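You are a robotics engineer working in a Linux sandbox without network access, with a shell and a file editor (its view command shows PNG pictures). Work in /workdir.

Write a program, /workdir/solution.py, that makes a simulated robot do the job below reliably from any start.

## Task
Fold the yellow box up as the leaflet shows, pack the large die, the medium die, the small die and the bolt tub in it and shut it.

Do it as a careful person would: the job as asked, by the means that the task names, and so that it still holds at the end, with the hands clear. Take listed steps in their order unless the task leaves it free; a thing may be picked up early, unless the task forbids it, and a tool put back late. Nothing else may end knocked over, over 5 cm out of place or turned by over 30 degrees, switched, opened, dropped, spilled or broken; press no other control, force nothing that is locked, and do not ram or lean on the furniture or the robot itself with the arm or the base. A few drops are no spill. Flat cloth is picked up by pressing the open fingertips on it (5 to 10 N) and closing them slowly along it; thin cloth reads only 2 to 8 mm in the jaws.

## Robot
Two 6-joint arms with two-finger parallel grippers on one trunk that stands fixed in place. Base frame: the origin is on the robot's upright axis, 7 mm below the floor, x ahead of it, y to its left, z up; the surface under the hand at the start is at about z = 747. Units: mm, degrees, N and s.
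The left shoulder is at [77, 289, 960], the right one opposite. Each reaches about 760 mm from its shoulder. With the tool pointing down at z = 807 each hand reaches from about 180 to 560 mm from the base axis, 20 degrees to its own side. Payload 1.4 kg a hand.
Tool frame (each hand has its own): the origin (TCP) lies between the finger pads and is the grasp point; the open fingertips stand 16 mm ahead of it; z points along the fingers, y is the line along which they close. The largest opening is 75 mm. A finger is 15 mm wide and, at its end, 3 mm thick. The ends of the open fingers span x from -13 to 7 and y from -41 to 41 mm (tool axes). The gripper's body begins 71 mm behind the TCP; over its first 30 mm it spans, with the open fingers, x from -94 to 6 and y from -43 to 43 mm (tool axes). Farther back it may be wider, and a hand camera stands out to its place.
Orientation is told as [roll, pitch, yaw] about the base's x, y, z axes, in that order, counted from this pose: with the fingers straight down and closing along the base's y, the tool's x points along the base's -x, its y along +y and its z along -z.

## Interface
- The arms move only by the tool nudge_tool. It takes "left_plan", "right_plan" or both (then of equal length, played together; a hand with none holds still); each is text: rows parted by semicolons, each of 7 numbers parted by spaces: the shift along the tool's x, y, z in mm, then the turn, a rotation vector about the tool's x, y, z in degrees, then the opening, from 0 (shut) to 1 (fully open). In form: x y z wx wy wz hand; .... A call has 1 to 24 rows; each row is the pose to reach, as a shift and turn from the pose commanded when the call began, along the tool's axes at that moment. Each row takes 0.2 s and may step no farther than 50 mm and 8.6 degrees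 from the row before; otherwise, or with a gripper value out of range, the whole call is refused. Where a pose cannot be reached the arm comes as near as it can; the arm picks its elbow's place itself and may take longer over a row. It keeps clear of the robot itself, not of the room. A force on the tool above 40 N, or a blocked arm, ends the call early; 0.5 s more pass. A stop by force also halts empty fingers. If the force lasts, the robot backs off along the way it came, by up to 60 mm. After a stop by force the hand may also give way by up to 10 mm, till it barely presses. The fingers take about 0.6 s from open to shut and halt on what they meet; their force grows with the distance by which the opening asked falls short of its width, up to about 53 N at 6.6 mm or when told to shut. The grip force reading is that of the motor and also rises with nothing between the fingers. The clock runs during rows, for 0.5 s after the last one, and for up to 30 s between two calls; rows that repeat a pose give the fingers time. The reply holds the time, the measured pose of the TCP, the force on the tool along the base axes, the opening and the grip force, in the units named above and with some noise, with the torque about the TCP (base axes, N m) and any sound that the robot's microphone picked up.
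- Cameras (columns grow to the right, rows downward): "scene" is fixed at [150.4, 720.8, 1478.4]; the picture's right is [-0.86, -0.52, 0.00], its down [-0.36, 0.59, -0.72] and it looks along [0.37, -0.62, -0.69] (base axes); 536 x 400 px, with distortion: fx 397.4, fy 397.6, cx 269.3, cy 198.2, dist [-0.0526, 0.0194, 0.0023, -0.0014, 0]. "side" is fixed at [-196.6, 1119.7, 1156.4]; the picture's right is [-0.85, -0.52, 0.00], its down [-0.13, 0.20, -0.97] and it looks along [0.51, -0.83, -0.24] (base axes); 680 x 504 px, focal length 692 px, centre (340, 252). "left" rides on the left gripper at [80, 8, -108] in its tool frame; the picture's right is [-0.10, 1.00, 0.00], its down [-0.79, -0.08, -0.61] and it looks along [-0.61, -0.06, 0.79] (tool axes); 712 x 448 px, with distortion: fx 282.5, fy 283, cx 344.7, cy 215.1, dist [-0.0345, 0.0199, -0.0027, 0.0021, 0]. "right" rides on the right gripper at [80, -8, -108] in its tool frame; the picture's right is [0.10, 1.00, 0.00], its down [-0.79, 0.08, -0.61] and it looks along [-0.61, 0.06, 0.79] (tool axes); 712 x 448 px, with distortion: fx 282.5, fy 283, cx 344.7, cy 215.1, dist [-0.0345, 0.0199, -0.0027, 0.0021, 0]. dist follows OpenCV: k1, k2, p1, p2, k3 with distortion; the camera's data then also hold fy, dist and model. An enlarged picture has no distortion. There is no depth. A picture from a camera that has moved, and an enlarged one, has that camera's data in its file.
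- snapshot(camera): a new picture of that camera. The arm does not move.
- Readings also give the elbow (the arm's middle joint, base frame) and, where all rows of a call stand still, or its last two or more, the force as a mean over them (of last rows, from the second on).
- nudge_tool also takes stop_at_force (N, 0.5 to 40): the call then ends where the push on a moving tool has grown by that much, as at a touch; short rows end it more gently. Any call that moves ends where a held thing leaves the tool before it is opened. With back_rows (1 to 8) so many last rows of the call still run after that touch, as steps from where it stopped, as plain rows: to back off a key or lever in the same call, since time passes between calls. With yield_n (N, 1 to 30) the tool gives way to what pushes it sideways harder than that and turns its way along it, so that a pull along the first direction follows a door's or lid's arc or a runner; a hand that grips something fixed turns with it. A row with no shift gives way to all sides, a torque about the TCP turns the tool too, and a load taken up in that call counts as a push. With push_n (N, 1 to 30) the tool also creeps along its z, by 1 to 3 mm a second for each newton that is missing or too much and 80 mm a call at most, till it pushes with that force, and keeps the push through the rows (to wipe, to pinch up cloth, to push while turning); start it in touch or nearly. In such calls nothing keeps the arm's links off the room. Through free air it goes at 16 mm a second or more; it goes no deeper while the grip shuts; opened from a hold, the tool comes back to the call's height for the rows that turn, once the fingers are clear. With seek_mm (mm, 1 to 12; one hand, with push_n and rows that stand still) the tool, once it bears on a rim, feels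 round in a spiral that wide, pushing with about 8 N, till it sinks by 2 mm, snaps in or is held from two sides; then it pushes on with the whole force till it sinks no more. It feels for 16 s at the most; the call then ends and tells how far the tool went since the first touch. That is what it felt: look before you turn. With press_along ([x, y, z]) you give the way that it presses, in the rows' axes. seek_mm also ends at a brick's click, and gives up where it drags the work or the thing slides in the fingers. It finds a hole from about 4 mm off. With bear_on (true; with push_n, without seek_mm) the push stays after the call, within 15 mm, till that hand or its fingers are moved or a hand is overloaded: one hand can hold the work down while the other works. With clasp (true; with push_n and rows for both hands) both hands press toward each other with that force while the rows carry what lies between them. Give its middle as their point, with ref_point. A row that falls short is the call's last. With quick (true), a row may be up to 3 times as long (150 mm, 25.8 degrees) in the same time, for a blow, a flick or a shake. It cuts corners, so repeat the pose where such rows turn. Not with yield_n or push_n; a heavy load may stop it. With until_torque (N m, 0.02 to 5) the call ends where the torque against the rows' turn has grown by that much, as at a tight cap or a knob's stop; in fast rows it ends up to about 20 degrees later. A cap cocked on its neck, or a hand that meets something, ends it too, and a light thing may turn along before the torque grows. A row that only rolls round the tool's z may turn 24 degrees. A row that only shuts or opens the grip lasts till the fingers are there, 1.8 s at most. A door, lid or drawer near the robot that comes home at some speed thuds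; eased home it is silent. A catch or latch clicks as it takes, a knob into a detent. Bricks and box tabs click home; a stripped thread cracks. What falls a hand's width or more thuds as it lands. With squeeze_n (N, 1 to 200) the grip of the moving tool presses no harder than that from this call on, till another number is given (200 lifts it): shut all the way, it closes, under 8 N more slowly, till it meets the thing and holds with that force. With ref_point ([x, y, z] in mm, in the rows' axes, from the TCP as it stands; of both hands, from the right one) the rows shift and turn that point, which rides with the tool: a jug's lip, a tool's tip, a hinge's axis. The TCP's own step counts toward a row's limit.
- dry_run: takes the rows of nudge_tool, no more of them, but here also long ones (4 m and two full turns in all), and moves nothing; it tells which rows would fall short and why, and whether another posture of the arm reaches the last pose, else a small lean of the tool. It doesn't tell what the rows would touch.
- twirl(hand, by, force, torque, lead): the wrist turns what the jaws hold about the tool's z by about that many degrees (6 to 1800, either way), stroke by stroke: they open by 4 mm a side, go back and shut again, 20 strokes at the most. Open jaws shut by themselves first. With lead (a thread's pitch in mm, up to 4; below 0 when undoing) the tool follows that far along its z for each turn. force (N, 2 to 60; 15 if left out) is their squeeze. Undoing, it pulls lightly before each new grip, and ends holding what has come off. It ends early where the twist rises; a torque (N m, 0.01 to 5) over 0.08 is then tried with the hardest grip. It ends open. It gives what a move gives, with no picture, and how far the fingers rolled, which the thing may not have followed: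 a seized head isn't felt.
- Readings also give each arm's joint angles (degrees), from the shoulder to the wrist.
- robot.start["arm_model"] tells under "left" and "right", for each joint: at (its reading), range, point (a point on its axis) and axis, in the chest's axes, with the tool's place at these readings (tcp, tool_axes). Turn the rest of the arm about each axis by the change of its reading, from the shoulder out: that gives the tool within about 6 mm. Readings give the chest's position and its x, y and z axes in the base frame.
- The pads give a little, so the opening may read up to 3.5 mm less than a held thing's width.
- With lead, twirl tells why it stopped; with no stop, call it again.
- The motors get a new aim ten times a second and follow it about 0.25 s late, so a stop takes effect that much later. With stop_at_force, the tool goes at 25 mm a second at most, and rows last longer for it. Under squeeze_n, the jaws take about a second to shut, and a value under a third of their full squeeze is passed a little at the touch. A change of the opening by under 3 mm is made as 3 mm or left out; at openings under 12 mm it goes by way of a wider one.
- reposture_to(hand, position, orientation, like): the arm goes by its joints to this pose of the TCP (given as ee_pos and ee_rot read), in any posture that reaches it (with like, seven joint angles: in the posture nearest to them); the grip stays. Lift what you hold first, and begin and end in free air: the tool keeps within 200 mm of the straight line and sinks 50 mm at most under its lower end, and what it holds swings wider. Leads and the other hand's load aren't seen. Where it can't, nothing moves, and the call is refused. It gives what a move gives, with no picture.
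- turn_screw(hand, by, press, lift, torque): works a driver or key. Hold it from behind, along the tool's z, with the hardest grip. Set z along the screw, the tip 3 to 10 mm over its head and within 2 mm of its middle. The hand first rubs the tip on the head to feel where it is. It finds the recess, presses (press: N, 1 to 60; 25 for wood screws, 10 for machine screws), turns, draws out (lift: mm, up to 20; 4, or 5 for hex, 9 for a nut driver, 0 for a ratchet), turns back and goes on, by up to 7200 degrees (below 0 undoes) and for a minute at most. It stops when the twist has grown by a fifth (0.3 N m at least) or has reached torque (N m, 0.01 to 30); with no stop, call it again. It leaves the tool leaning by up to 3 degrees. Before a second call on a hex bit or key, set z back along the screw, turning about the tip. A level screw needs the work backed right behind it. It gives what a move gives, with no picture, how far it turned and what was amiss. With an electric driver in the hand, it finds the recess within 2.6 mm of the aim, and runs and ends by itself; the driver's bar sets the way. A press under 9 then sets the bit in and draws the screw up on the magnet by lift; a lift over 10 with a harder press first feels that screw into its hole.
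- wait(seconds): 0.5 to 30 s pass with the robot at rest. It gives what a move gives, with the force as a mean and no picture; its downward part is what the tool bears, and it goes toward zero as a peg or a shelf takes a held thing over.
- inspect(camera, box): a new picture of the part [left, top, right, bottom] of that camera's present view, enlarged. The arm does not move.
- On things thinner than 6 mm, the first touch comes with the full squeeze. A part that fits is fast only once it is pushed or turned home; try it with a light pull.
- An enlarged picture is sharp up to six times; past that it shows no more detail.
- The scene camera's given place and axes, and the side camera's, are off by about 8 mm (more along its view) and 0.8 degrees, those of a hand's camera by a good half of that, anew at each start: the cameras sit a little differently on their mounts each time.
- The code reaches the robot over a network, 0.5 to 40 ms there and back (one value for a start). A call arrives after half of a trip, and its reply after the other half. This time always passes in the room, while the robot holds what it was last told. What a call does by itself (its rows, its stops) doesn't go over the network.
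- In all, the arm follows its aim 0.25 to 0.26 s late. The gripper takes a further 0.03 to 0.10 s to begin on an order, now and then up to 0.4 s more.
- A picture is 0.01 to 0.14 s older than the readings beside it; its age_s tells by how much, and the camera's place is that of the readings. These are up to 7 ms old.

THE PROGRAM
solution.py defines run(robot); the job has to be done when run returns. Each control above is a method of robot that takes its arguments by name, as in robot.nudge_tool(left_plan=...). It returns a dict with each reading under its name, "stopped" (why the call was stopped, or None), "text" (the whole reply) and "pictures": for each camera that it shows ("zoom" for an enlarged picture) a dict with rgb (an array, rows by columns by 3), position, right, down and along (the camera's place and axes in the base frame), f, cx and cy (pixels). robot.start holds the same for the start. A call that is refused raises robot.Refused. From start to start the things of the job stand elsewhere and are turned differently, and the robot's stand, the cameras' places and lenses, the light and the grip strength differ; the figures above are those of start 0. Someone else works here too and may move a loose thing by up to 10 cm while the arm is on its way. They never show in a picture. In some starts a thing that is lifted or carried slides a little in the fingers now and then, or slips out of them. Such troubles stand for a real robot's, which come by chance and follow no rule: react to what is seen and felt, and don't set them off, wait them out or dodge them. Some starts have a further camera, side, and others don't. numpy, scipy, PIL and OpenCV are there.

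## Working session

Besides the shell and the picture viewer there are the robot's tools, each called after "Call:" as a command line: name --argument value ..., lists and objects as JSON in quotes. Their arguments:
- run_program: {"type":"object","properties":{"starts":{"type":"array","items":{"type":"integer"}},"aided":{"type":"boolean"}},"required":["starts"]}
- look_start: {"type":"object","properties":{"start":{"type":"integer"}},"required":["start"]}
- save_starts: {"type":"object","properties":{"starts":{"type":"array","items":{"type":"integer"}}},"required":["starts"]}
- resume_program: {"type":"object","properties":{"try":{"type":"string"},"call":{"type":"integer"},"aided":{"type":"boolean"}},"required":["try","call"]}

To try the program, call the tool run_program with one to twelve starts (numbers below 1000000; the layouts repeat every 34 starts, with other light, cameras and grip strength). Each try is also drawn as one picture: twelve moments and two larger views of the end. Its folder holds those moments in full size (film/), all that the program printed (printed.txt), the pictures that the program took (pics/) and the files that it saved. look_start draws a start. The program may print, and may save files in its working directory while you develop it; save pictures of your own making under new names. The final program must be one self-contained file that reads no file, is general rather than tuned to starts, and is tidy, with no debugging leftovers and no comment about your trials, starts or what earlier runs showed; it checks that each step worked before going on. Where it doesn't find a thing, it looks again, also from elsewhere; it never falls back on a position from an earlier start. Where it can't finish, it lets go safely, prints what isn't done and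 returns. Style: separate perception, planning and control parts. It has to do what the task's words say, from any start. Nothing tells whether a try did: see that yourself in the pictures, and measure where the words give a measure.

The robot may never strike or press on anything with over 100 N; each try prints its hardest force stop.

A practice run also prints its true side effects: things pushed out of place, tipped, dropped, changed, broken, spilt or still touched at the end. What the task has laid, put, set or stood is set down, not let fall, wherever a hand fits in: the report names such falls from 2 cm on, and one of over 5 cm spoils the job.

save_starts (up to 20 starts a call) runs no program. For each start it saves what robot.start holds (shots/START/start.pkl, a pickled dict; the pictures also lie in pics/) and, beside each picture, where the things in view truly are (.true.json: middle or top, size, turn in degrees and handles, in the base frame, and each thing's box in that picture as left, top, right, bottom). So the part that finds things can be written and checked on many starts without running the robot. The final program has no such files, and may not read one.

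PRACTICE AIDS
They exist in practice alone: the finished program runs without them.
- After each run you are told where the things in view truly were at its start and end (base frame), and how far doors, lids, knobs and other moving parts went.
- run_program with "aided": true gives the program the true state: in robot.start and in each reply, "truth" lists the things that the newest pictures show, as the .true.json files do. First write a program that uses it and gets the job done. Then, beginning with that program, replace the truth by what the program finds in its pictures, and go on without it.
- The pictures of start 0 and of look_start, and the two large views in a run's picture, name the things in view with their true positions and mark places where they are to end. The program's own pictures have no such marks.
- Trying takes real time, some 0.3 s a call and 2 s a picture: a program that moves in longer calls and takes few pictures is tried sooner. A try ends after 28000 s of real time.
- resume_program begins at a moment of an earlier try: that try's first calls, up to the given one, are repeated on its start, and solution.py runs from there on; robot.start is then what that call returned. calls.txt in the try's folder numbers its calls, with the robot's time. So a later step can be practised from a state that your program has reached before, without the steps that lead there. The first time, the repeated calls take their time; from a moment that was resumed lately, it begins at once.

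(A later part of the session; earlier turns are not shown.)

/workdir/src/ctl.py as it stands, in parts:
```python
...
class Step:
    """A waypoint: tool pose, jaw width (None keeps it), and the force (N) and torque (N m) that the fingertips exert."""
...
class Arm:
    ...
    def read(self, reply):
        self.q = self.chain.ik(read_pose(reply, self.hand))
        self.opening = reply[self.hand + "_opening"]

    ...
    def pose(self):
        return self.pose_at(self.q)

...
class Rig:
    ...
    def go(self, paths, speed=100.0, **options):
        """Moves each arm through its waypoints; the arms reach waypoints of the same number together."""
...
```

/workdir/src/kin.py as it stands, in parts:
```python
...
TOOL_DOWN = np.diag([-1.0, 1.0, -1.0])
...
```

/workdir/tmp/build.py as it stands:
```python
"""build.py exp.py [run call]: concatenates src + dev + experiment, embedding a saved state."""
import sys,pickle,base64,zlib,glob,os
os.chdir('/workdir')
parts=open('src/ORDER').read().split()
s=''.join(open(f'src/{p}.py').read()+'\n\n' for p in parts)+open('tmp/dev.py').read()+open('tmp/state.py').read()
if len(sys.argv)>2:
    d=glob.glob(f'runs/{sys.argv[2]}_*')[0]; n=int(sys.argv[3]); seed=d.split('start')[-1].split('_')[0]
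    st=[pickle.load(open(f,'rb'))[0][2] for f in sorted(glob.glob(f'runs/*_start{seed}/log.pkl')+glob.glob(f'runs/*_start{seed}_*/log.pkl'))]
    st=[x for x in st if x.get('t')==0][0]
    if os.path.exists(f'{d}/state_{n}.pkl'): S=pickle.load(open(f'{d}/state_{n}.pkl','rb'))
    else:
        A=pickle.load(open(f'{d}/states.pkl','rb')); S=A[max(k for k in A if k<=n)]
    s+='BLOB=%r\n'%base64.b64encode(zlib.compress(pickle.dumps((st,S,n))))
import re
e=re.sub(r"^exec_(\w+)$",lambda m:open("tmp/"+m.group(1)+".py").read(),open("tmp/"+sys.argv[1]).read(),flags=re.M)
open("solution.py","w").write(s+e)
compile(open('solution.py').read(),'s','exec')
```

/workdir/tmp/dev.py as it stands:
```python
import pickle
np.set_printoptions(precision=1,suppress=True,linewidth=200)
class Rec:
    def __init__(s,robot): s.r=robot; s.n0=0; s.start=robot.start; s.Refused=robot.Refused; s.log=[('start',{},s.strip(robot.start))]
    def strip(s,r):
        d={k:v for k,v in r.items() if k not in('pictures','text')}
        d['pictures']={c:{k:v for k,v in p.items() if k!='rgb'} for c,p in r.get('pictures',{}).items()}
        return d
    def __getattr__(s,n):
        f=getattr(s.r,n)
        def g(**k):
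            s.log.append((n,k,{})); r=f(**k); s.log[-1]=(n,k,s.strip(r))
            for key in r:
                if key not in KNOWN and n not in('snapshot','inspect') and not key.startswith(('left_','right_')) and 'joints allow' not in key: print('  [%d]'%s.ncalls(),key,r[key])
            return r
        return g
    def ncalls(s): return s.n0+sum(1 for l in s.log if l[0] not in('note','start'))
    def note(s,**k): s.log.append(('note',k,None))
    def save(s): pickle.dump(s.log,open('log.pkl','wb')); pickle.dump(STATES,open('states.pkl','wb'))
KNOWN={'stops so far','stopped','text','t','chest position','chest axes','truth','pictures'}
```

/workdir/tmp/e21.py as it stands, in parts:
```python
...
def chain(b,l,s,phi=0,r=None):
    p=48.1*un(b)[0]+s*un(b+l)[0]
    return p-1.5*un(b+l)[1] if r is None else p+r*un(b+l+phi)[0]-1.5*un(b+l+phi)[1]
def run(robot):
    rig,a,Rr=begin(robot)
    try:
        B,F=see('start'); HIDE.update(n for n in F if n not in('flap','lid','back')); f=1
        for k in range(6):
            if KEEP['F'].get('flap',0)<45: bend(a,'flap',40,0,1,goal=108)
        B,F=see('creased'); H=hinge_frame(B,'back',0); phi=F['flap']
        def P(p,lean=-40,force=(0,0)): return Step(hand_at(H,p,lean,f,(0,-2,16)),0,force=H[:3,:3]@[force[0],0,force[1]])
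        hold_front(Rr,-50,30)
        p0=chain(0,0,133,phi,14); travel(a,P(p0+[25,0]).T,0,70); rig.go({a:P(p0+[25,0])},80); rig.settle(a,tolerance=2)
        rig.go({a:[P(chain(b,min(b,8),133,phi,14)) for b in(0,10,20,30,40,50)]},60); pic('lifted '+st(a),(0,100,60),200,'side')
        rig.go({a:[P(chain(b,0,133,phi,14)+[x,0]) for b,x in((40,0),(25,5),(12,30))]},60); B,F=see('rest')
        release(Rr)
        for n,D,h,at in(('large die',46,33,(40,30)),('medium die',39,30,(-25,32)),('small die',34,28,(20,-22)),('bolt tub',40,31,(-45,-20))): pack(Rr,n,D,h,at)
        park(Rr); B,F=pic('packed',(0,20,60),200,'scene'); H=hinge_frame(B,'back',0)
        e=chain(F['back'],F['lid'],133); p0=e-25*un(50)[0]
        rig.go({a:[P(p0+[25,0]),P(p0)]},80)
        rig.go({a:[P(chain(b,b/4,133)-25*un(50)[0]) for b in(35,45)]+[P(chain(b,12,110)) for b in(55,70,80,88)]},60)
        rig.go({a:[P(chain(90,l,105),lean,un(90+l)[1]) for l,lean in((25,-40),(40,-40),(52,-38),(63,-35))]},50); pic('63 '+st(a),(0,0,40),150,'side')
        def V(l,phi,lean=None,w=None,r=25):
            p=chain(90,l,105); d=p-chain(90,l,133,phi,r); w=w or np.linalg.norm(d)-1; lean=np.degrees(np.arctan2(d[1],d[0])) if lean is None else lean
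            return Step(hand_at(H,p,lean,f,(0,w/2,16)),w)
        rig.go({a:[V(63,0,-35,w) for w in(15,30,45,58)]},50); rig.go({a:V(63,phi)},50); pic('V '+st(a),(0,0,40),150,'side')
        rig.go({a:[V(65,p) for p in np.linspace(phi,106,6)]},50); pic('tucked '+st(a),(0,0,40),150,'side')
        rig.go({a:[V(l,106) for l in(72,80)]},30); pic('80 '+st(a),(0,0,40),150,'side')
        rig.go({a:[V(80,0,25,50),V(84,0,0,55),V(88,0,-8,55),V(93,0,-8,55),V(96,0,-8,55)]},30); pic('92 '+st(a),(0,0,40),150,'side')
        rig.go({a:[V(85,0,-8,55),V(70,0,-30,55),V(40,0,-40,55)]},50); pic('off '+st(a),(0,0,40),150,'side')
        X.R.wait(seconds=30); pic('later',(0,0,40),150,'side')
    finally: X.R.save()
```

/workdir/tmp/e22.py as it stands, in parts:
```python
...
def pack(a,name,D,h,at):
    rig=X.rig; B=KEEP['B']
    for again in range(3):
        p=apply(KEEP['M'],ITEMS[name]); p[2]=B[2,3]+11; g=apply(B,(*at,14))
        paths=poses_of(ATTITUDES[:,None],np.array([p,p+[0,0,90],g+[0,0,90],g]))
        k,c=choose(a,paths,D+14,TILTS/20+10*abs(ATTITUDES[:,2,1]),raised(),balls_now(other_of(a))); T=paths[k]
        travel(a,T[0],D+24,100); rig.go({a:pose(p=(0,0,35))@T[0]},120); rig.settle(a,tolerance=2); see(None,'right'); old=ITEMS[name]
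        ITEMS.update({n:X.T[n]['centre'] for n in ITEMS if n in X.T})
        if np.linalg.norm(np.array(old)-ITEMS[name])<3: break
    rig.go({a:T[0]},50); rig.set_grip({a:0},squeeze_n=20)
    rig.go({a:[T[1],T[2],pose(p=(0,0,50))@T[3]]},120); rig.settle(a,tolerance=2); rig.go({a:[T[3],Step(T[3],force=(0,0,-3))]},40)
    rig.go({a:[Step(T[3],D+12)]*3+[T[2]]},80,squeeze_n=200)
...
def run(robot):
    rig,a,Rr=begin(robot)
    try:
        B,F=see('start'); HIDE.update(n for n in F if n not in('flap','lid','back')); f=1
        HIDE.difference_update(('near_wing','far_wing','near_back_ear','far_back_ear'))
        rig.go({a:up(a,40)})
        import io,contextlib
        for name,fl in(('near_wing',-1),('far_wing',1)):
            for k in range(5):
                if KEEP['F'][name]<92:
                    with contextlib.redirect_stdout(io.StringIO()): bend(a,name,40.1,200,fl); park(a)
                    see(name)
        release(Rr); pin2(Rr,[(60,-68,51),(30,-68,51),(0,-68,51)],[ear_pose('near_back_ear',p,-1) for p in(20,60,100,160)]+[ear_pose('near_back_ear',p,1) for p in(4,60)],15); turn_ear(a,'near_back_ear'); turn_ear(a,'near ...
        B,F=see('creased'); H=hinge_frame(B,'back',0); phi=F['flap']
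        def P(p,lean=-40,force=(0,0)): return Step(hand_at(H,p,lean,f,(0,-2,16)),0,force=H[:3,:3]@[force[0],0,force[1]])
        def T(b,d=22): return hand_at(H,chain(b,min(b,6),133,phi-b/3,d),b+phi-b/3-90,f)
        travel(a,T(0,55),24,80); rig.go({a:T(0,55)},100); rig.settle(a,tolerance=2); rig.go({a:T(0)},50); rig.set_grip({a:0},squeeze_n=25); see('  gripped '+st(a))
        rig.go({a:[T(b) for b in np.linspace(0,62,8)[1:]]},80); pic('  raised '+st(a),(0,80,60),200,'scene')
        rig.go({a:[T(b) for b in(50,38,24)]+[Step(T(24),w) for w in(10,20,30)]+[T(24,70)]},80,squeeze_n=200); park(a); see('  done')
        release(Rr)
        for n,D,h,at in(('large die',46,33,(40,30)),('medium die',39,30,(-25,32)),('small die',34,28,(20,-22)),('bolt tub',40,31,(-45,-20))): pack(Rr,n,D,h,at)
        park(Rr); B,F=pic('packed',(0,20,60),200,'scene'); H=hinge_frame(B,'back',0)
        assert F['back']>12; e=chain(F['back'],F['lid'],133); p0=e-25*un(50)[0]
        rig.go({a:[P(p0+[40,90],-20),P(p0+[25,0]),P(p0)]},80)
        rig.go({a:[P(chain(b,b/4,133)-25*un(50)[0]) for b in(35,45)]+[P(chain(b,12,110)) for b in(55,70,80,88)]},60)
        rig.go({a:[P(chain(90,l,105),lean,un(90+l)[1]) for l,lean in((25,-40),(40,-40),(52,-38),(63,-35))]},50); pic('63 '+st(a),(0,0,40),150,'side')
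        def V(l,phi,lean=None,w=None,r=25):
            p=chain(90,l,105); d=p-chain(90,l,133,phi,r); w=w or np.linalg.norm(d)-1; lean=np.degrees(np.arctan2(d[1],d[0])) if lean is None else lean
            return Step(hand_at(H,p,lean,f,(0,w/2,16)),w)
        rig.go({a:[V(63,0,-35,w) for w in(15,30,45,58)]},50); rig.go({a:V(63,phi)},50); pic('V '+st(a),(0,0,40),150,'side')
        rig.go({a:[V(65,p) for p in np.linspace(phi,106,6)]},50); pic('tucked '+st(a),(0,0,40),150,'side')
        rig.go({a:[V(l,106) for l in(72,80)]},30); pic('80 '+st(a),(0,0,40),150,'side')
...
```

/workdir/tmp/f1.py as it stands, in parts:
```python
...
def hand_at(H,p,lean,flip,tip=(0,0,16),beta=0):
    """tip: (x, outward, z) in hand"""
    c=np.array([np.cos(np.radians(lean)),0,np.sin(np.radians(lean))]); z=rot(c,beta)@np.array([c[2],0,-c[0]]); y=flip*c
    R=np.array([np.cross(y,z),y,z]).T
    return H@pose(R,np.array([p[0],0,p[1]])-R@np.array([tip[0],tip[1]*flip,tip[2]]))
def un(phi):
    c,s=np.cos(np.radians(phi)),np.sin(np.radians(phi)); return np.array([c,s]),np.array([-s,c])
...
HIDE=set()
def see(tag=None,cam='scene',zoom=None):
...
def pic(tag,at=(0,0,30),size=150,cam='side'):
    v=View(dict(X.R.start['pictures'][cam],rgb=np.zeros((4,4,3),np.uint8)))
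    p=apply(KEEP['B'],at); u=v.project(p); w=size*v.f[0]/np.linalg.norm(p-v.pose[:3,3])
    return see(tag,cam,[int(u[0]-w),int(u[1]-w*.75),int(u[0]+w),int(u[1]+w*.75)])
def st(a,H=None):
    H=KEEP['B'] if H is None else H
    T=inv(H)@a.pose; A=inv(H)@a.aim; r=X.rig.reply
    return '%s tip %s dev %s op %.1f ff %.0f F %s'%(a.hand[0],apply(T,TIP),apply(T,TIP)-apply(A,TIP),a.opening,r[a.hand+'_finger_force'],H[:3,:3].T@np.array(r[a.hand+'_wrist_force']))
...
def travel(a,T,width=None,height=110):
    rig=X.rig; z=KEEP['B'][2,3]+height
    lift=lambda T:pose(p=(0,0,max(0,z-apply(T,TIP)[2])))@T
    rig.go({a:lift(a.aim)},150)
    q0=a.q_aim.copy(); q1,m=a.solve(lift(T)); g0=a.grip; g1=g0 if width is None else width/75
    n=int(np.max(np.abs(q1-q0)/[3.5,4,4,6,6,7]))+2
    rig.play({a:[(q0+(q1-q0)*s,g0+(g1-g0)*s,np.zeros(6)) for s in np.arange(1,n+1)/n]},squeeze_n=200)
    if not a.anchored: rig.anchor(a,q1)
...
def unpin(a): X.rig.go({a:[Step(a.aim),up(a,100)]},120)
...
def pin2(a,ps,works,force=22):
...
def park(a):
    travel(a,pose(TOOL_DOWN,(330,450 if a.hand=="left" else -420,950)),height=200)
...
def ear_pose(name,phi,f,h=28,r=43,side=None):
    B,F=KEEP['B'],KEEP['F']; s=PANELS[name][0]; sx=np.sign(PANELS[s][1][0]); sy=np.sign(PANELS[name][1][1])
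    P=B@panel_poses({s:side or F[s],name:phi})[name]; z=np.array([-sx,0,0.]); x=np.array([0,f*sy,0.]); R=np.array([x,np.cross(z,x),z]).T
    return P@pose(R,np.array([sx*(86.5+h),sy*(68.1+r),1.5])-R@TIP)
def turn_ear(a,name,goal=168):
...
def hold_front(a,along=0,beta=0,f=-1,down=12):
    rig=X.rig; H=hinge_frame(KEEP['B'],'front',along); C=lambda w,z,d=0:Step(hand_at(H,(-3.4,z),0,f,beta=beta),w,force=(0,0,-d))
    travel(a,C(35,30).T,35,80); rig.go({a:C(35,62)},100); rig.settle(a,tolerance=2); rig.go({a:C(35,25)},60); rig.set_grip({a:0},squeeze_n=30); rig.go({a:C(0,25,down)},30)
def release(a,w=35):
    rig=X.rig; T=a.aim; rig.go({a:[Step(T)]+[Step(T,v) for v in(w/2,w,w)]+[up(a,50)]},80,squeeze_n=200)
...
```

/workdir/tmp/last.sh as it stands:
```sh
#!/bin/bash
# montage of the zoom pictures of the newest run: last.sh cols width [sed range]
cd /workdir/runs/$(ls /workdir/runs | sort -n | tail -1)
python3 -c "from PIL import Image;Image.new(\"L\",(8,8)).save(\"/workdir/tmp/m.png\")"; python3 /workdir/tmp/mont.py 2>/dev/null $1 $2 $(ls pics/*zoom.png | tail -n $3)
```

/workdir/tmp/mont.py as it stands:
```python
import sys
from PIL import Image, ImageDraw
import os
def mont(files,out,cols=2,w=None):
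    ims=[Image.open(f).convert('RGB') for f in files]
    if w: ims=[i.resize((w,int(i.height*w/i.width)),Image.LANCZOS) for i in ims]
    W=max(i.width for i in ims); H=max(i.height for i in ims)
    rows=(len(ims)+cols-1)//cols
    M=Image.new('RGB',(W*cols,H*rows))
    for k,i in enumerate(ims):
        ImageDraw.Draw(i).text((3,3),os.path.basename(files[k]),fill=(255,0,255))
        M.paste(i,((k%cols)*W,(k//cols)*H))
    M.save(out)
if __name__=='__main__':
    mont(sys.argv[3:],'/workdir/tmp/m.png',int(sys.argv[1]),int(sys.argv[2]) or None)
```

Call:
resume_program --try "091_start10" --call 559 --aided true

```text
start 10: the program crashed; ended at 1139 s after 151 calls; force stops 0; side effects: none; picture: runs/092_start10/film.png
truly, at the start (base frame, mm): yellow box middle [433.0, 79.0, 733.0], turned 8.0 degrees; large die middle [606.0, -165.0, 748.0], turned -45.0 degrees; yellow box inside top [433.0, 81.0, 734.0], turned 8.0 degrees; medium die middle [403.0, -212.0, 746.0], turned 47.0 degrees; small die middle [490.0, -215.0, 745.0], turned 85.0 degrees; bolt tub middle [366.0, -135.0, 747.0], turned 47.0 degrees; yellow box left side middle [324.0, 64.0, 733.0], turned to 0.0 degrees (shut 90.0, open 0.0); yellow box left front ear middle [337.0, -32.0, 733.0], turned to -0.0 degrees (shut 90.0, open 0.0); yellow box left back ear middle [311.0, 159.0, 733.0], turned to 0.0 degrees (shut 90.0, open 0.0); yellow box front wall middle [446.0, -15.0, 733.0], turned to -0.0 degrees (shut 90.0, open 0.0); yellow box wall top middle [450.0, -43.0, 733.0], turned to -0.0 degrees (shut 90.0, open 0.0); yellow box back wall middle [420.0, 174.0, 733.0], turned to -0.0 degrees (shut 90.0, open 0.0); yellow box inner wall middle [454.0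, -69.0, 733.0], turned to 0.0 degrees (shut 90.0, open 0.0); yellow box left lid wing middle [309.0, 253.0, 733.0], turned to 0.0 degrees (shut 90.0, open 0.0); yellow box lid middle [408.0, 264.0, 733.0], turned to -0.0 degrees (shut 90.0, open 0.0); yellow box right side middle [543.0, 94.0, 733.0], turned to 0.0 degrees (shut 90.0, open 0.0)
truly, at the end (base frame, mm): yellow box middle [403.0, 94.0, 733.0], turned 14.0 degrees; large die middle [427.0, 130.0, 751.0], turned -44.0 degrees; yellow box inside top [402.0, 96.0, 734.0], turned 14.0 degrees; medium die middle [371.0, 114.0, 749.0], turned 47.0 degrees; small die middle [427.0, 73.0, 748.0], turned 84.0 degrees; bolt tub middle [364.0, 61.0, 750.0], turned 43.0 degrees; yellow box lid flap middle [344.0, 331.0, 815.0], turned to 44.1 degrees (shut 90.0, open 0.0); yellow box right lid wing middle [438.0, 282.0, 783.0], turned to 98.7 degrees (shut 90.0, open 0.0); yellow box lid middle [360.0, 268.0, 766.0], turned to 24.0 degrees (shut 90.0, open 0.0); yellow box left lid wing middle [284.0, 243.0, 783.0], turned to 98.1 degrees (shut 90.0, open 0.0); caddy middle [451.0, 637.0, 744.0], turned -90.0 degrees; yellow box back wall middle [380.0, 187.0, 734.0], turned to 3.2 degrees (shut 90.0, open 0.0); yellow box right back ear middle [444.0, 181.0, 757.0], turned to 76.6 degrees (shut 90.0, open 0.0); yellow box left back ear middle [329.0, 147.0, 756.0], turned to 87.9 degrees (shut 90.0, open 0.0); yellow box right side middle [487.0, 115.0, 757.0], turned to 89.1 degrees (shut 90.0, open 0.0); yellow box left side middle [320.0, 74.0, 757.0], turned to 91.6 degrees (shut 90.0, open 0.0)
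truly, parts that move: yellow box left side turns from 90 (shut) to 0 (open) degrees: 0 at the start, 0 to 91.6 on the way, 91.6 at the end; yellow box left front ear turns from 90 (shut) to 0 (open) degrees: -0 at the start, -0 to 90 on the way, 89.6 at the end; yellow box left back ear turns from 90 (shut) to 0 (open) degrees: 0 at the start, 0 to 166.2 on the way, 87.9 at the end; yellow box front wall turns from 90 (shut) to 0 (open) degrees: -0 at the start, -0 to 90.5 on the way, 89.4 at the end; yellow box wall top turns from 90 (shut) to 0 (open) degrees: -0 at the start, -0 to 90.2 on the way, 86.8 at the end; yellow box back wall turns from 90 (shut) to 0 (open) degrees: -0 at the start, -0.4 to 3.2 on the way, 3.2 at the end; yellow box inner wall turns from 90 (shut) to 0 (open) degrees: 0 at the start, 0 to 92.3 on the way, 92.3 at the end; yellow box left lid wing turns from 90 (shut) to 0 (open) degrees: 0 at the start, 0 to 172 on the way, 98.1 at the end
start #560 box 396 88 yaw 13.1 tilt 0 flap=58 inner=90 nw=98 top=90 front=90 fw=99 nfe=90 nbe=4 ns=90 fs=89 fbe=76 ffe=90
  pin (np.float64(48.716920762723944), (60, -68, 51)) r tip [ 53.8 -66.   49.5] dev [-6.2  1.9 -4.8] op 0.0 ff 43 F [-1.2 -0.1 17.4]
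  ear -1 0 [[142.0, 120.0], [113.0, 42.0], [107.0, -22.0]] 45.0
  ear 1 7 [[129.0, -44.0], [129.0, -126.0], [129.0, 151.0]] 81.0
  gripped l tip [-85.6 112.1  27.7] dev [-1.9  1.1 -1.9] op 2.2 ff 32 F [ 1.1 -1.1 -0.2] #581 box 395 88 yaw 13.1 tilt 0 flap=58 nw=98 fw=99 nbe=3 fbe=76
  turned l tip [-49.6  87.5  27.6] dev [-2.3  1.8 -2. ] op 2.2 ff 31 F [ 2.7 -2.9  0.2] #583 box 395 88 yaw 13.1 tilt 0 flap=58 nw=98 fw=99 nbe=65 fbe=76
  done #585 box 395 88 yaw 13.1 tilt 0 flap=58 nw=98 fw=99 nbe=27 fbe=76
  ear -1 17 [[132.0, 94.0], [108.0, 32.0], [106.0, -22.0]] 41.0
  ear 1 6 [[127.0, -69.0], [128.0, -139.0], [128.0, 150.0]] 78.0
  gripped l tip [-67.7 108.2  28.5] dev [-1.7  1.9 -0.5] op 2.2 ff 23 F [-0.5 -0.7  0.4] #596 box 395 88 yaw 13.1 tilt 0 flap=58 nw=98 fw=99 nbe=27 fbe=76
  turned l tip [-76.4  27.5  29.1] dev [ 0.5  1.6 -0.2] op 2.2 ff 25 F [ 2.7 -2.8 -0.1] #599 box 395 89 yaw 12.9 tilt 0 flap=58 nw=98 fw=99 nbe=166 fbe=76
  done #601 box 395 89 yaw 12.9 tilt 0 flap=58 nw=98 fw=99 nbe=88 fbe=76
creased #615 box 395 88 yaw 12.9 tilt 0 flap=58 nw=98 fw=99 nbe=88 fbe=76
  gripped l tip [ -1.1 263.5  16.5] dev [-1.1 -2.2 -2.8] op 2.6 ff 24 F [0.2 1.6 4.2] #625 box 395 88 yaw 13.1 tilt 0 flap=57 nw=98 fw=99 nbe=88 fbe=76
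  raised l tip [ -0.5 140.1 177.5] dev [ -1.2   0.5 -11.4] op 2.2 ff 24 F [-5.3  4.  -7.1] #627 box 395 89 yaw 13.4 tilt 4 lid=58 flap=20 nw=98 fw=99 nbe=88 fbe=76
  done #631 box 395 89 yaw 13.6 tilt 0 lid=58 flap=44 nw=98 back=3 fw=99 nbe=88 fbe=76
packed #710 box 395 89 yaw 13.3 tilt 0 lid=24 flap=44 nw=98 back=3 fw=99 nbe=88 fbe=77
Traceback (most recent call last):
  File "solution.py", line 1190, in run
    assert F['back']>12; e=chain(F['back'],F['lid'],133); p0=e-25*un(50)[0]
           ^^^^^^^^^^^^
AssertionError
```

```bash
cd /workdir && bash tmp/last.sh 3 500 9
```

```text
(no output)
```

View /workdir/tmp/m.png

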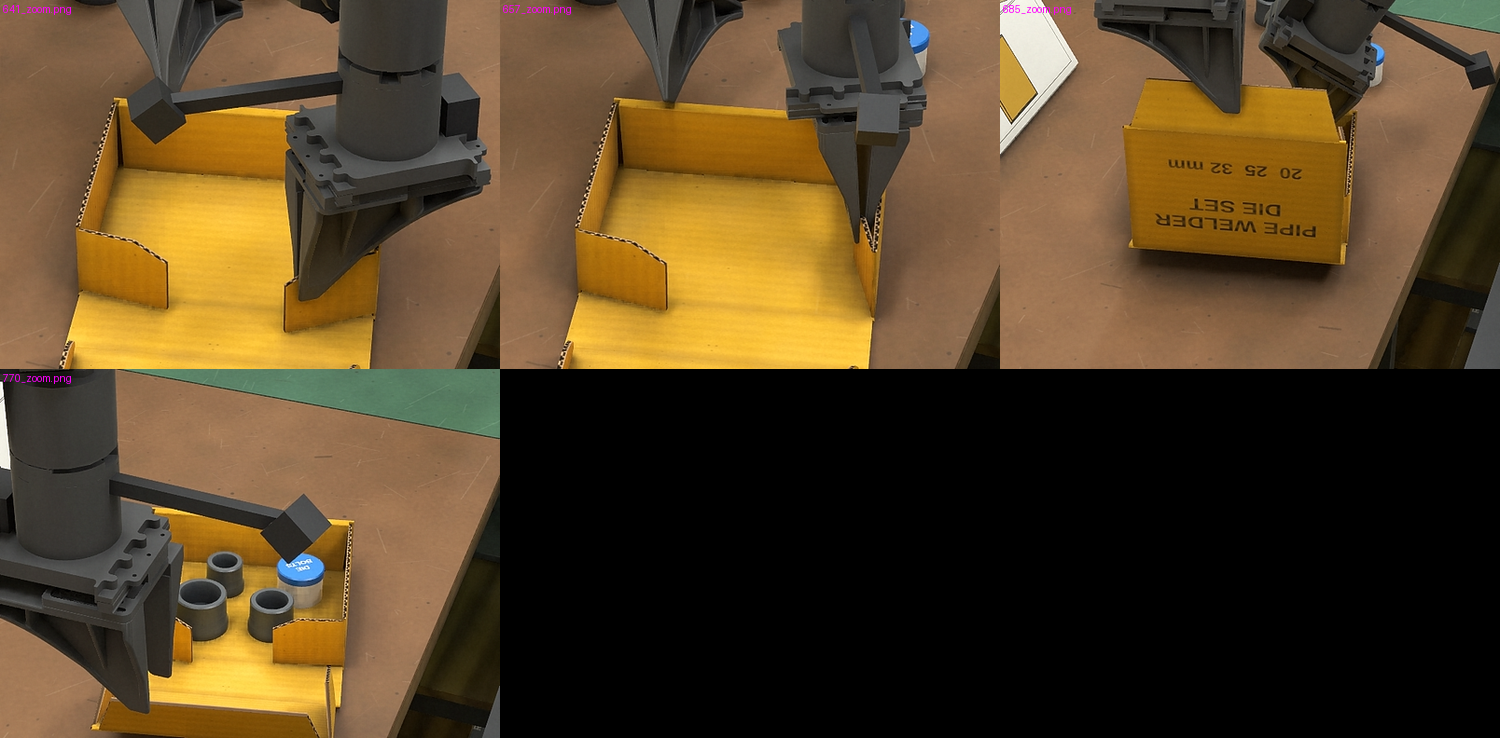

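```bash
cd /workdir && python3 - <<'EOF'
s=open('tmp/e21.py').read()
a=s.index("        for k in range(6):"); b=s.index("        for n,D,h,at in")
s=s[:a]+'''        HIDE.difference_update(('near_wing','far_wing','near_back_ear','far_back_ear'))
        release(Rr); pin2(Rr,[(-60,-68,51),(-30,-68,51),(0,-68,51)],[ear_pose('far_back_ear',p,1) for p in(70,100,160)],15); turn_ear(a,'far_back_ear'); park(a); unpin(Rr)
        phi=44
        def P(p,lean=-40,force=(0,0)): return Step(hand_at(H,p,lean,f,(0,-2,16)),0,force=H[:3,:3]@[force[0],0,force[1]])
'''+s[b:]
s=s.replace("rig.go({a:[P(p0+[25,0]),P(p0)]},80)","rig.go({a:[P(p0+[40,90],-20),P(p0+[25,0]),P(p0)]},80)")
s=s.replace("rig.go({a:[P(chain(b,b/4,133)-25*un(50)[0]) for b in(35,45)]+[P(chain(b,12,110)) for b in(55,70,80,88)]},60)","rig.go({a:[P(chain(b,40,110)) for b in(5,20,35,50)]},60); pic('50 '+st(a),(0,60,60),190,'scene'); rig.go({a:[P(chain(25,28,110)),P(chain(20,24,60))]+[P(chain(b,35,50)) for b in(40,55,70,88)]},60); pic('88 '+st(a),(0,60,60),190,'scene')")
s=s.replace("P(chain(90,l,105),lean,un(90+l)[1]) for l,lean in((25,-40),(40,-40),(52,-38),(63,-35))","P(chain(90,l,s),lean,un(90+l)[1]) for l,lean,s in((45,-40,55),(55,-38,60),(63,-35,105))")
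open('tmp/e23.py','w').write(s)
EOF
python3 tmp/build.py e23.py 092 631
```

```text
(no output)
```

Call:
resume_program --try "092_start10" --call 631 --aided true

```text
start 10: the program crashed; ended at 1167 s after 91 calls; force stops 0; side effects: small die was let fall 3 cm into its place; picture: runs/093_start10/film.png
truly, at the start (base frame, mm): yellow box middle [433.0, 79.0, 733.0], turned 8.0 degrees; large die middle [606.0, -165.0, 748.0], turned -45.0 degrees; yellow box inside top [433.0, 81.0, 734.0], turned 8.0 degrees; medium die middle [403.0, -212.0, 746.0], turned 47.0 degrees; small die middle [490.0, -215.0, 745.0], turned 85.0 degrees; bolt tub middle [366.0, -135.0, 747.0], turned 47.0 degrees; yellow box left side middle [324.0, 64.0, 733.0], turned to 0.0 degrees (shut 90.0, open 0.0); yellow box left front ear middle [337.0, -32.0, 733.0], turned to -0.0 degrees (shut 90.0, open 0.0); yellow box left back ear middle [311.0, 159.0, 733.0], turned to 0.0 degrees (shut 90.0, open 0.0); yellow box front wall middle [446.0, -15.0, 733.0], turned to -0.0 degrees (shut 90.0, open 0.0); yellow box wall top middle [450.0, -43.0, 733.0], turned to -0.0 degrees (shut 90.0, open 0.0); yellow box back wall middle [420.0, 174.0, 733.0], turned to -0.0 degrees (shut 90.0, open 0.0); yellow box inner wall middle [454.0, -69.0, 733.0], turned to 0.0 degrees (shut 90.0, open 0.0); yellow box left lid wing middle [309.0, 253.0, 733.0], turned to 0.0 degrees (shut 90.0, open 0.0); yellow box lid middle [408.0, 264.0, 733.0], turned to -0.0 degrees (shut 90.0, open 0.0); yellow box right side middle [543.0, 94.0, 733.0], turned to 0.0 degrees (shut 90.0, open 0.0)
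truly, at the end (base frame, mm): yellow box middle [404.0, 95.0, 733.0], turned 14.0 degrees; large die middle [429.0, 129.0, 751.0], turned -43.0 degrees; yellow box inside top [403.0, 96.0, 734.0], turned 14.0 degrees; medium die middle [372.0, 119.0, 749.0], turned 47.0 degrees; small die middle [492.0, -215.0, 745.0], turned 79.0 degrees; bolt tub middle [363.0, 64.0, 750.0], turned 45.0 degrees; yellow box wall top middle [420.0, 28.0, 781.0], turned to 87.5 degrees (shut 90.0, open 0.0); yellow box left side middle [320.0, 74.0, 757.0], turned to 91.6 degrees (shut 90.0, open 0.0); yellow box left front ear middle [365.0, 15.0, 756.0], turned to 89.6 degrees (shut 90.0, open 0.0); yellow box inner wall middle [419.0, 32.0, 757.0], turned to 91.7 degrees (shut 90.0, open 0.0); yellow box front wall middle [421.0, 25.0, 757.0], turned to 89.4 degrees (shut 90.0, open 0.0); yellow box left back ear middle [330.0, 148.0, 756.0], turned to 87.9 degrees (shut 90.0, open 0.0); yellow box right front ear middle [476.0, 42.0, 757.0], turned to 89.6 degrees (shut 90.0, open 0.0); yellow box right side middle [488.0, 115.0, 757.0], turned to 89.2 degrees (shut 90.0, open 0.0); yellow box right back ear middle [445.0, 176.0, 757.0], turned to 88.0 degrees (shut 90.0, open 0.0); yellow box back wall middle [381.0, 188.0, 734.0], turned to 3.2 degrees (shut 90.0, open 0.0)
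truly, parts that move: yellow box left side turns from 90 (shut) to 0 (open) degrees: 0 at the start, 0 to 91.6 on the way, 91.6 at the end; yellow box left front ear turns from 90 (shut) to 0 (open) degrees: -0 at the start, -0 to 90.1 on the way, 89.6 at the end; yellow box left back ear turns from 90 (shut) to 0 (open) degrees: 0 at the start, 0 to 166.2 on the way, 87.9 at the end; yellow box front wall turns from 90 (shut) to 0 (open) degrees: -0 at the start, -0 to 90.6 on the way, 89.4 at the end; yellow box wall top turns from 90 (shut) to 0 (open) degrees: -0 at the start, -0 to 90.2 on the way, 87.5 at the end; yellow box back wall turns from 90 (shut) to 0 (open) degrees: -0 at the start, -0.4 to 3.2 on the way, 3.2 at the end; yellow box inner wall turns from 90 (shut) to 0 (open) degrees: 0 at the start, 0 to 92.3 on the way, 91.7 at the end; yellow box left lid wing turns from 90 (shut) to 0 (open) degrees: 0 at the start, 0 to 98.1 on the way, 98.1 at the end
start #632 box 395 89 yaw 13.6 tilt 0 lid=58 flap=44 inner=92 nw=98 top=88 front=90 back=3 fw=99 nfe=90 nbe=88 ns=92 fs=89 fbe=76 ffe=90
  pin (np.float64(74.09766829841435), (-60, -68, 51)) r tip [-72.1 -68.6  44.6] dev [-12.1  -0.6  -6.4] op 0.0 ff 43 F [-0.6 -1.7 23.8]
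  ear -1 0 [[114.0, -158.0], [99.0, -105.0], [74.0, -60.0]] 51.0
  ear 1 17 [[87.0, 18.0], [88.0, 64.0], [88.0, 110.0]] 51.0
  gripped l tip [45.8 81.1 30.4] dev [0.6 2.7 0.2] op 2.2 ff 56 F [-2.   0.2  0.2] #651 box 395 89 yaw 13.3 tilt 0 lid=58 flap=44 nw=98 back=3 fw=99 nbe=88 fbe=76
  turned l tip [70.6 30.5 29.8] dev [-7.   4.1  0.2] op 4.4 ff 25 F [ 3.  -1.4  1.1] #654 box 395 90 yaw 13.3 tilt 0 lid=58 flap=44 nw=98 back=3 fw=99 nbe=88 fbe=156
  done #656 box 395 90 yaw 13.3 tilt 0 lid=58 flap=44 nw=98 back=3 fw=99 nbe=88 fbe=88
  [707] stopped in row 7 (right hand) the held thing left the tool; the commanded pose is now the measured one
Traceback (most recent call last):
  File "solution.py", line 1177, in run
    park(Rr); B,F=pic('packed',(0,20,60),200,'scene'); H=hinge_frame(B,'back',0)
    ~~~~^^^^
  File "solution.py", line 1025, in park
    travel(a,pose(TOOL_DOWN,(330,450 if a.hand=="left" else -420,950)),height=200)
    ~~~~~~^^^^^^^^^^^^^^^^^^^^^^^^^^^^^^^^^^^^^^^^^^^^^^^^^^^^^^^^^^^^^^^^^^^^^^^^
  File "solution.py", line 911, in travel
    rig.go({a:lift(a.aim)},150)
    ~~~~~~^^^^^^^^^^^^^^^^^^^^^
  File "solution.py", line 619, in go
    raise Unreachable(f"{arm.hand} hand misses {goal.T[:3, 3].round()} by {miss:.0f} at {q.round()}")
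<run_path>.Unreachable: right hand misses [357.  60. 947.] by 46 at [48. 67. 24. 86. 88. 30.]
```

```bash
cd /workdir && bash tmp/last.sh 4 420 12
```

```text
(no output)
```

View /workdir/tmp/m.png

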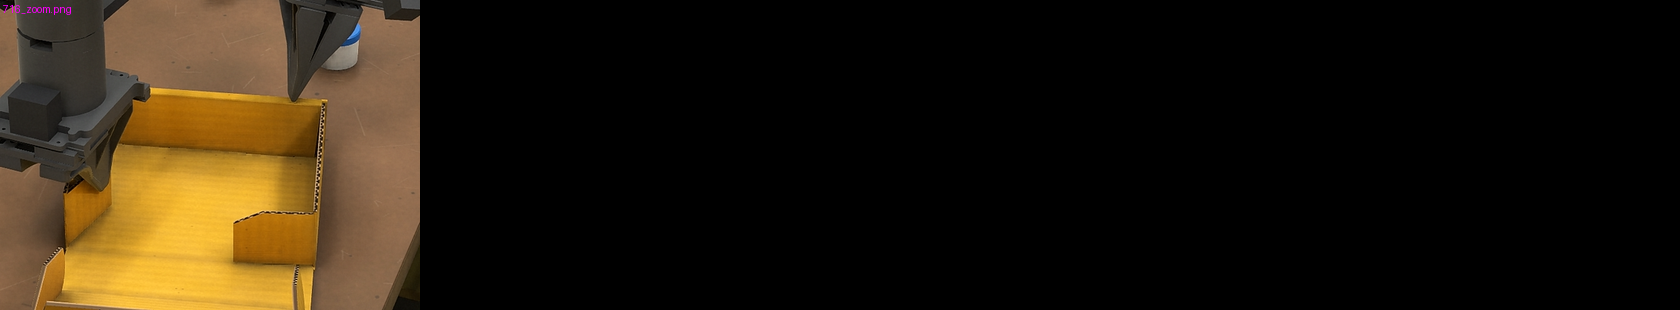

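```bash
cd /workdir && tail -1 runs/093_start10/calls.txt && python3 - <<'EOF'
s=open('tmp/e23.py').read()
import re
s=re.sub(r"        release\(Rr\); pin2.*\n","",s)
s=re.sub(r"        for n,D,h,at in.*\n","",s)
s=s.replace("park(Rr);","travel(Rr,pose(TOOL_DOWN,(330,-420,950)),height=90); see(None,'left');")
open('tmp/e23.py','w').write(s)
EOF
python3 tmp/build.py e23.py 093 722
```

```text
722 1167.4 s nudge_tool
```

Call:
resume_program --try "093_start10" --call 722 --aided true

```text
start 10: the program crashed; ended at 1196 s after 16 calls; force stops 0; side effects: die box lid is still touched; picture: runs/094_start10/film.png
truly, at the start (base frame, mm): yellow box middle [433.0, 79.0, 733.0], turned 8.0 degrees; large die middle [606.0, -165.0, 748.0], turned -45.0 degrees; yellow box inside top [433.0, 81.0, 734.0], turned 8.0 degrees; medium die middle [403.0, -212.0, 746.0], turned 47.0 degrees; small die middle [490.0, -215.0, 745.0], turned 85.0 degrees; bolt tub middle [366.0, -135.0, 747.0], turned 47.0 degrees; yellow box left side middle [324.0, 64.0, 733.0], turned to 0.0 degrees (shut 90.0, open 0.0); yellow box left front ear middle [337.0, -32.0, 733.0], turned to -0.0 degrees (shut 90.0, open 0.0); yellow box left back ear middle [311.0, 159.0, 733.0], turned to 0.0 degrees (shut 90.0, open 0.0); yellow box front wall middle [446.0, -15.0, 733.0], turned to -0.0 degrees (shut 90.0, open 0.0); yellow box wall top middle [450.0, -43.0, 733.0], turned to -0.0 degrees (shut 90.0, open 0.0); yellow box back wall middle [420.0, 174.0, 733.0], turned to -0.0 degrees (shut 90.0, open 0.0); yellow box inner wall middle [454.0, -69.0, 733.0], turned to 0.0 degrees (shut 90.0, open 0.0); yellow box left lid wing middle [309.0, 253.0, 733.0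], turned to 0.0 degrees (shut 90.0, open 0.0); yellow box lid middle [408.0, 264.0, 733.0], turned to -0.0 degrees (shut 90.0, open 0.0); yellow box right side middle [543.0, 94.0, 733.0], turned to 0.0 degrees (shut 90.0, open 0.0)
truly, at the end (base frame, mm): yellow box middle [440.0, -47.0, 733.0], turned 15.0 degrees; large die middle [475.0, -3.0, 751.0], turned -44.0 degrees; yellow box inside top [439.0, -46.0, 734.0], turned 15.0 degrees; medium die middle [407.0, -21.0, 749.0], turned 47.0 degrees; small die middle [437.0, 11.0, 749.0], turned 105.0 degrees; bolt tub middle [397.0, -77.0, 750.0], turned 47.0 degrees; yellow box lid middle [415.0, 47.0, 809.0], turned to 92.2 degrees (shut 90.0, open 0.0); yellow box lid flap middle [425.0, 10.0, 881.0], turned to 44.9 degrees (shut 90.0, open 0.0); yellow box right lid wing middle [496.0, 50.0, 806.0], turned to 98.8 degrees (shut 90.0, open 0.0); yellow box left lid wing middle [343.0, 9.0, 806.0], turned to 98.1 degrees (shut 90.0, open 0.0); yellow box back wall middle [416.0, 45.0, 739.0], turned to 15.7 degrees (shut 90.0, open 0.0); yellow box right back ear middle [482.0, 29.0, 757.0], turned to 102.2 degrees (shut 90.0, open 0.0); yellow box left back ear middle [366.0, -3.0, 756.0], turned to 104.3 degrees (shut 90.0, open 0.0); yellow box right side middle [524.0, -25.0, 757.0], turned to 89.1 degrees (shut 90.0, open 0.0); yellow box left side middle [357.0, -69.0, 757.0], turned to 91.6 degrees (shut 90.0, open 0.0); yellow box wall top middle [457.0, -113.0, 781.0], turned to 87.5 degrees (shut 90.0, open 0.0)
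truly, parts that move: yellow box left side turns from 90 (shut) to 0 (open) degrees: 0 at the start, 0 to 91.6 on the way, 91.6 at the end; yellow box left front ear turns from 90 (shut) to 0 (open) degrees: -0 at the start, -0 to 90.1 on the way, 89.6 at the end; yellow box left back ear turns from 90 (shut) to 0 (open) degrees: 0 at the start, 0 to 104.3 on the way, 104.3 at the end; yellow box front wall turns from 90 (shut) to 0 (open) degrees: -0 at the start, -0 to 90.6 on the way, 89.4 at the end; yellow box wall top turns from 90 (shut) to 0 (open) degrees: -0 at the start, -0 to 88.4 on the way, 87.5 at the end; yellow box back wall turns from 90 (shut) to 0 (open) degrees: -0 at the start, -0 to 20 on the way, 15.7 at the end; yellow box inner wall turns from 90 (shut) to 0 (open) degrees: 0 at the start, 0 to 92.3 on the way, 91.7 at the end; yellow box left lid wing turns from 90 (shut) to 0 (open) degrees: 0 at the start, 0 to 98.1 on the way, 98.1 at the end
start #723 box 396 90 yaw 13.3 tilt 0 lid=24 flap=44 inner=92 nw=98 top=88 front=89 back=3 fw=99 nfe=90 nbe=88 ns=92 fs=89 fbe=88 ffe=90
packed #727 box 396 90 yaw 13.3 tilt 0 lid=24 flap=44 nw=98 back=3 fw=99 nbe=88 fbe=88
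50 l tip [  0.6 108.7 143.2] dev [ 0.6  3.3 -3.9] op 0.0 ff 43 F [ 0.9  2.5 -2.4] #730 box 396 90 yaw 13.3 tilt 0 lid=75 flap=45 nw=98 back=20 fw=99 nbe=88 fbe=88
88 l tip [-0.3 53.7 85.6] dev [-0.3  5.  -5.5] op 0.0 ff 43 F [-3.3  3.4  3. ] #733 box 406 46 yaw 13.5 tilt 0 lid=90 flap=45 nw=98 back=18 fw=99 nbe=88 fbe=90
63 l tip [-4.  31.  90.8] dev [-3.6  5.9 -6.6] op 0.0 ff 43 F [-5.   4.3  1.2] #735 box 422 -18 yaw 13.7 tilt 0 lid=90 flap=45 nw=98 back=17 fw=99 nbe=88 fbe=90
V l tip [ -1.7  80.  106.3] dev [-1.1 14.7  5. ] op 48.1 ff 0 F [-2.8  7.2  2. ] #738 box 430 -52 yaw 14.2 tilt 0 lid=92 flap=45 nw=98 back=16 fw=99 nbe=104 fbe=102
Traceback (most recent call last):
  File "solution.py", line 1184, in run
    rig.go({a:[V(65,p) for p in np.linspace(phi,106,6)]},50); pic('tucked '+st(a),(0,0,40),150,'side')
    ~~~~~~^^^^^^^^^^^^^^^^^^^^^^^^^^^^^^^^^^^^^^^^^^^^^^^^^^
  File "solution.py", line 619, in go
    raise Unreachable(f"{arm.hand} hand misses {goal.T[:3, 3].round()} by {miss:.0f} at {q.round()}")
<run_path>.Unreachable: left hand misses [406.  45. 836.] by 8 at [ 35.  65.  40.  86. 101.  52.]
```

```bash
cd /workdir && bash tmp/last.sh 4 420 12
```

```text
(no output)
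```

View /workdir/tmp/m.png

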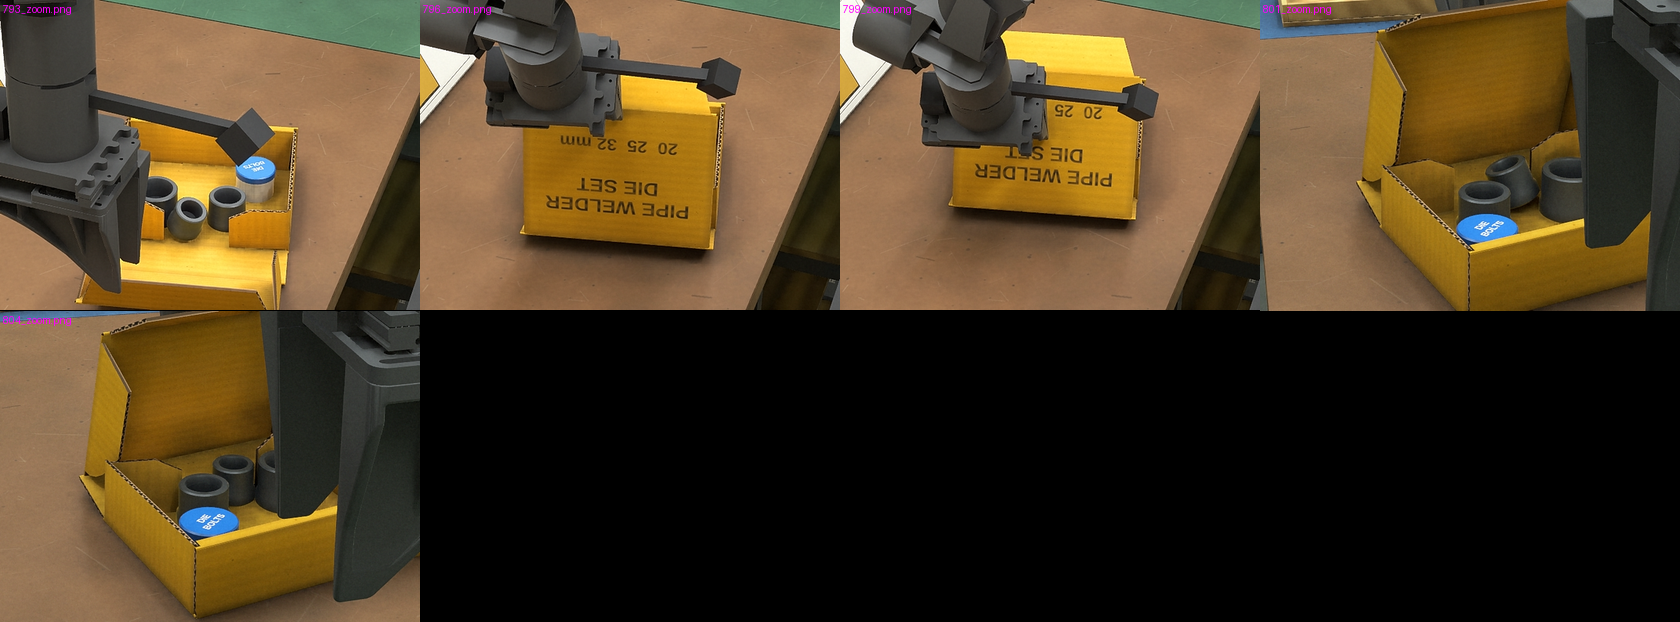

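```bash
cd /workdir
python3 - <<'EOF'
s=open('tmp/e22.py').read()
import re
s=re.sub(r"release\(Rr\); pin2.*\n","park(a); unpin(Rr); pin2(Rr,[(-50,-68,51)],[ear_pose('far_back_ear',p,1) for p in(70,100,160)],15); turn_ear(a,'far_back_ear'); park(a); unpin(Rr); hold_front(Rr,-50,30)\n",s)
s=s.replace("park(Rr);","travel(Rr,pose(TOOL_DOWN,(430,-300,980)),height=90); see(None,'left');").replace("squeeze_n=20)","squeeze_n=40)").replace("('small die',34,28,(20,-22)),","")
s=s.replace("        assert F['back']>12;","        phi=F['flap']; assert F['back']>12;")
open('tmp/e24.py','w').write(s)
EOF
python3 tmp/build.py e24.py 092 601
```

```text
(no output)
```

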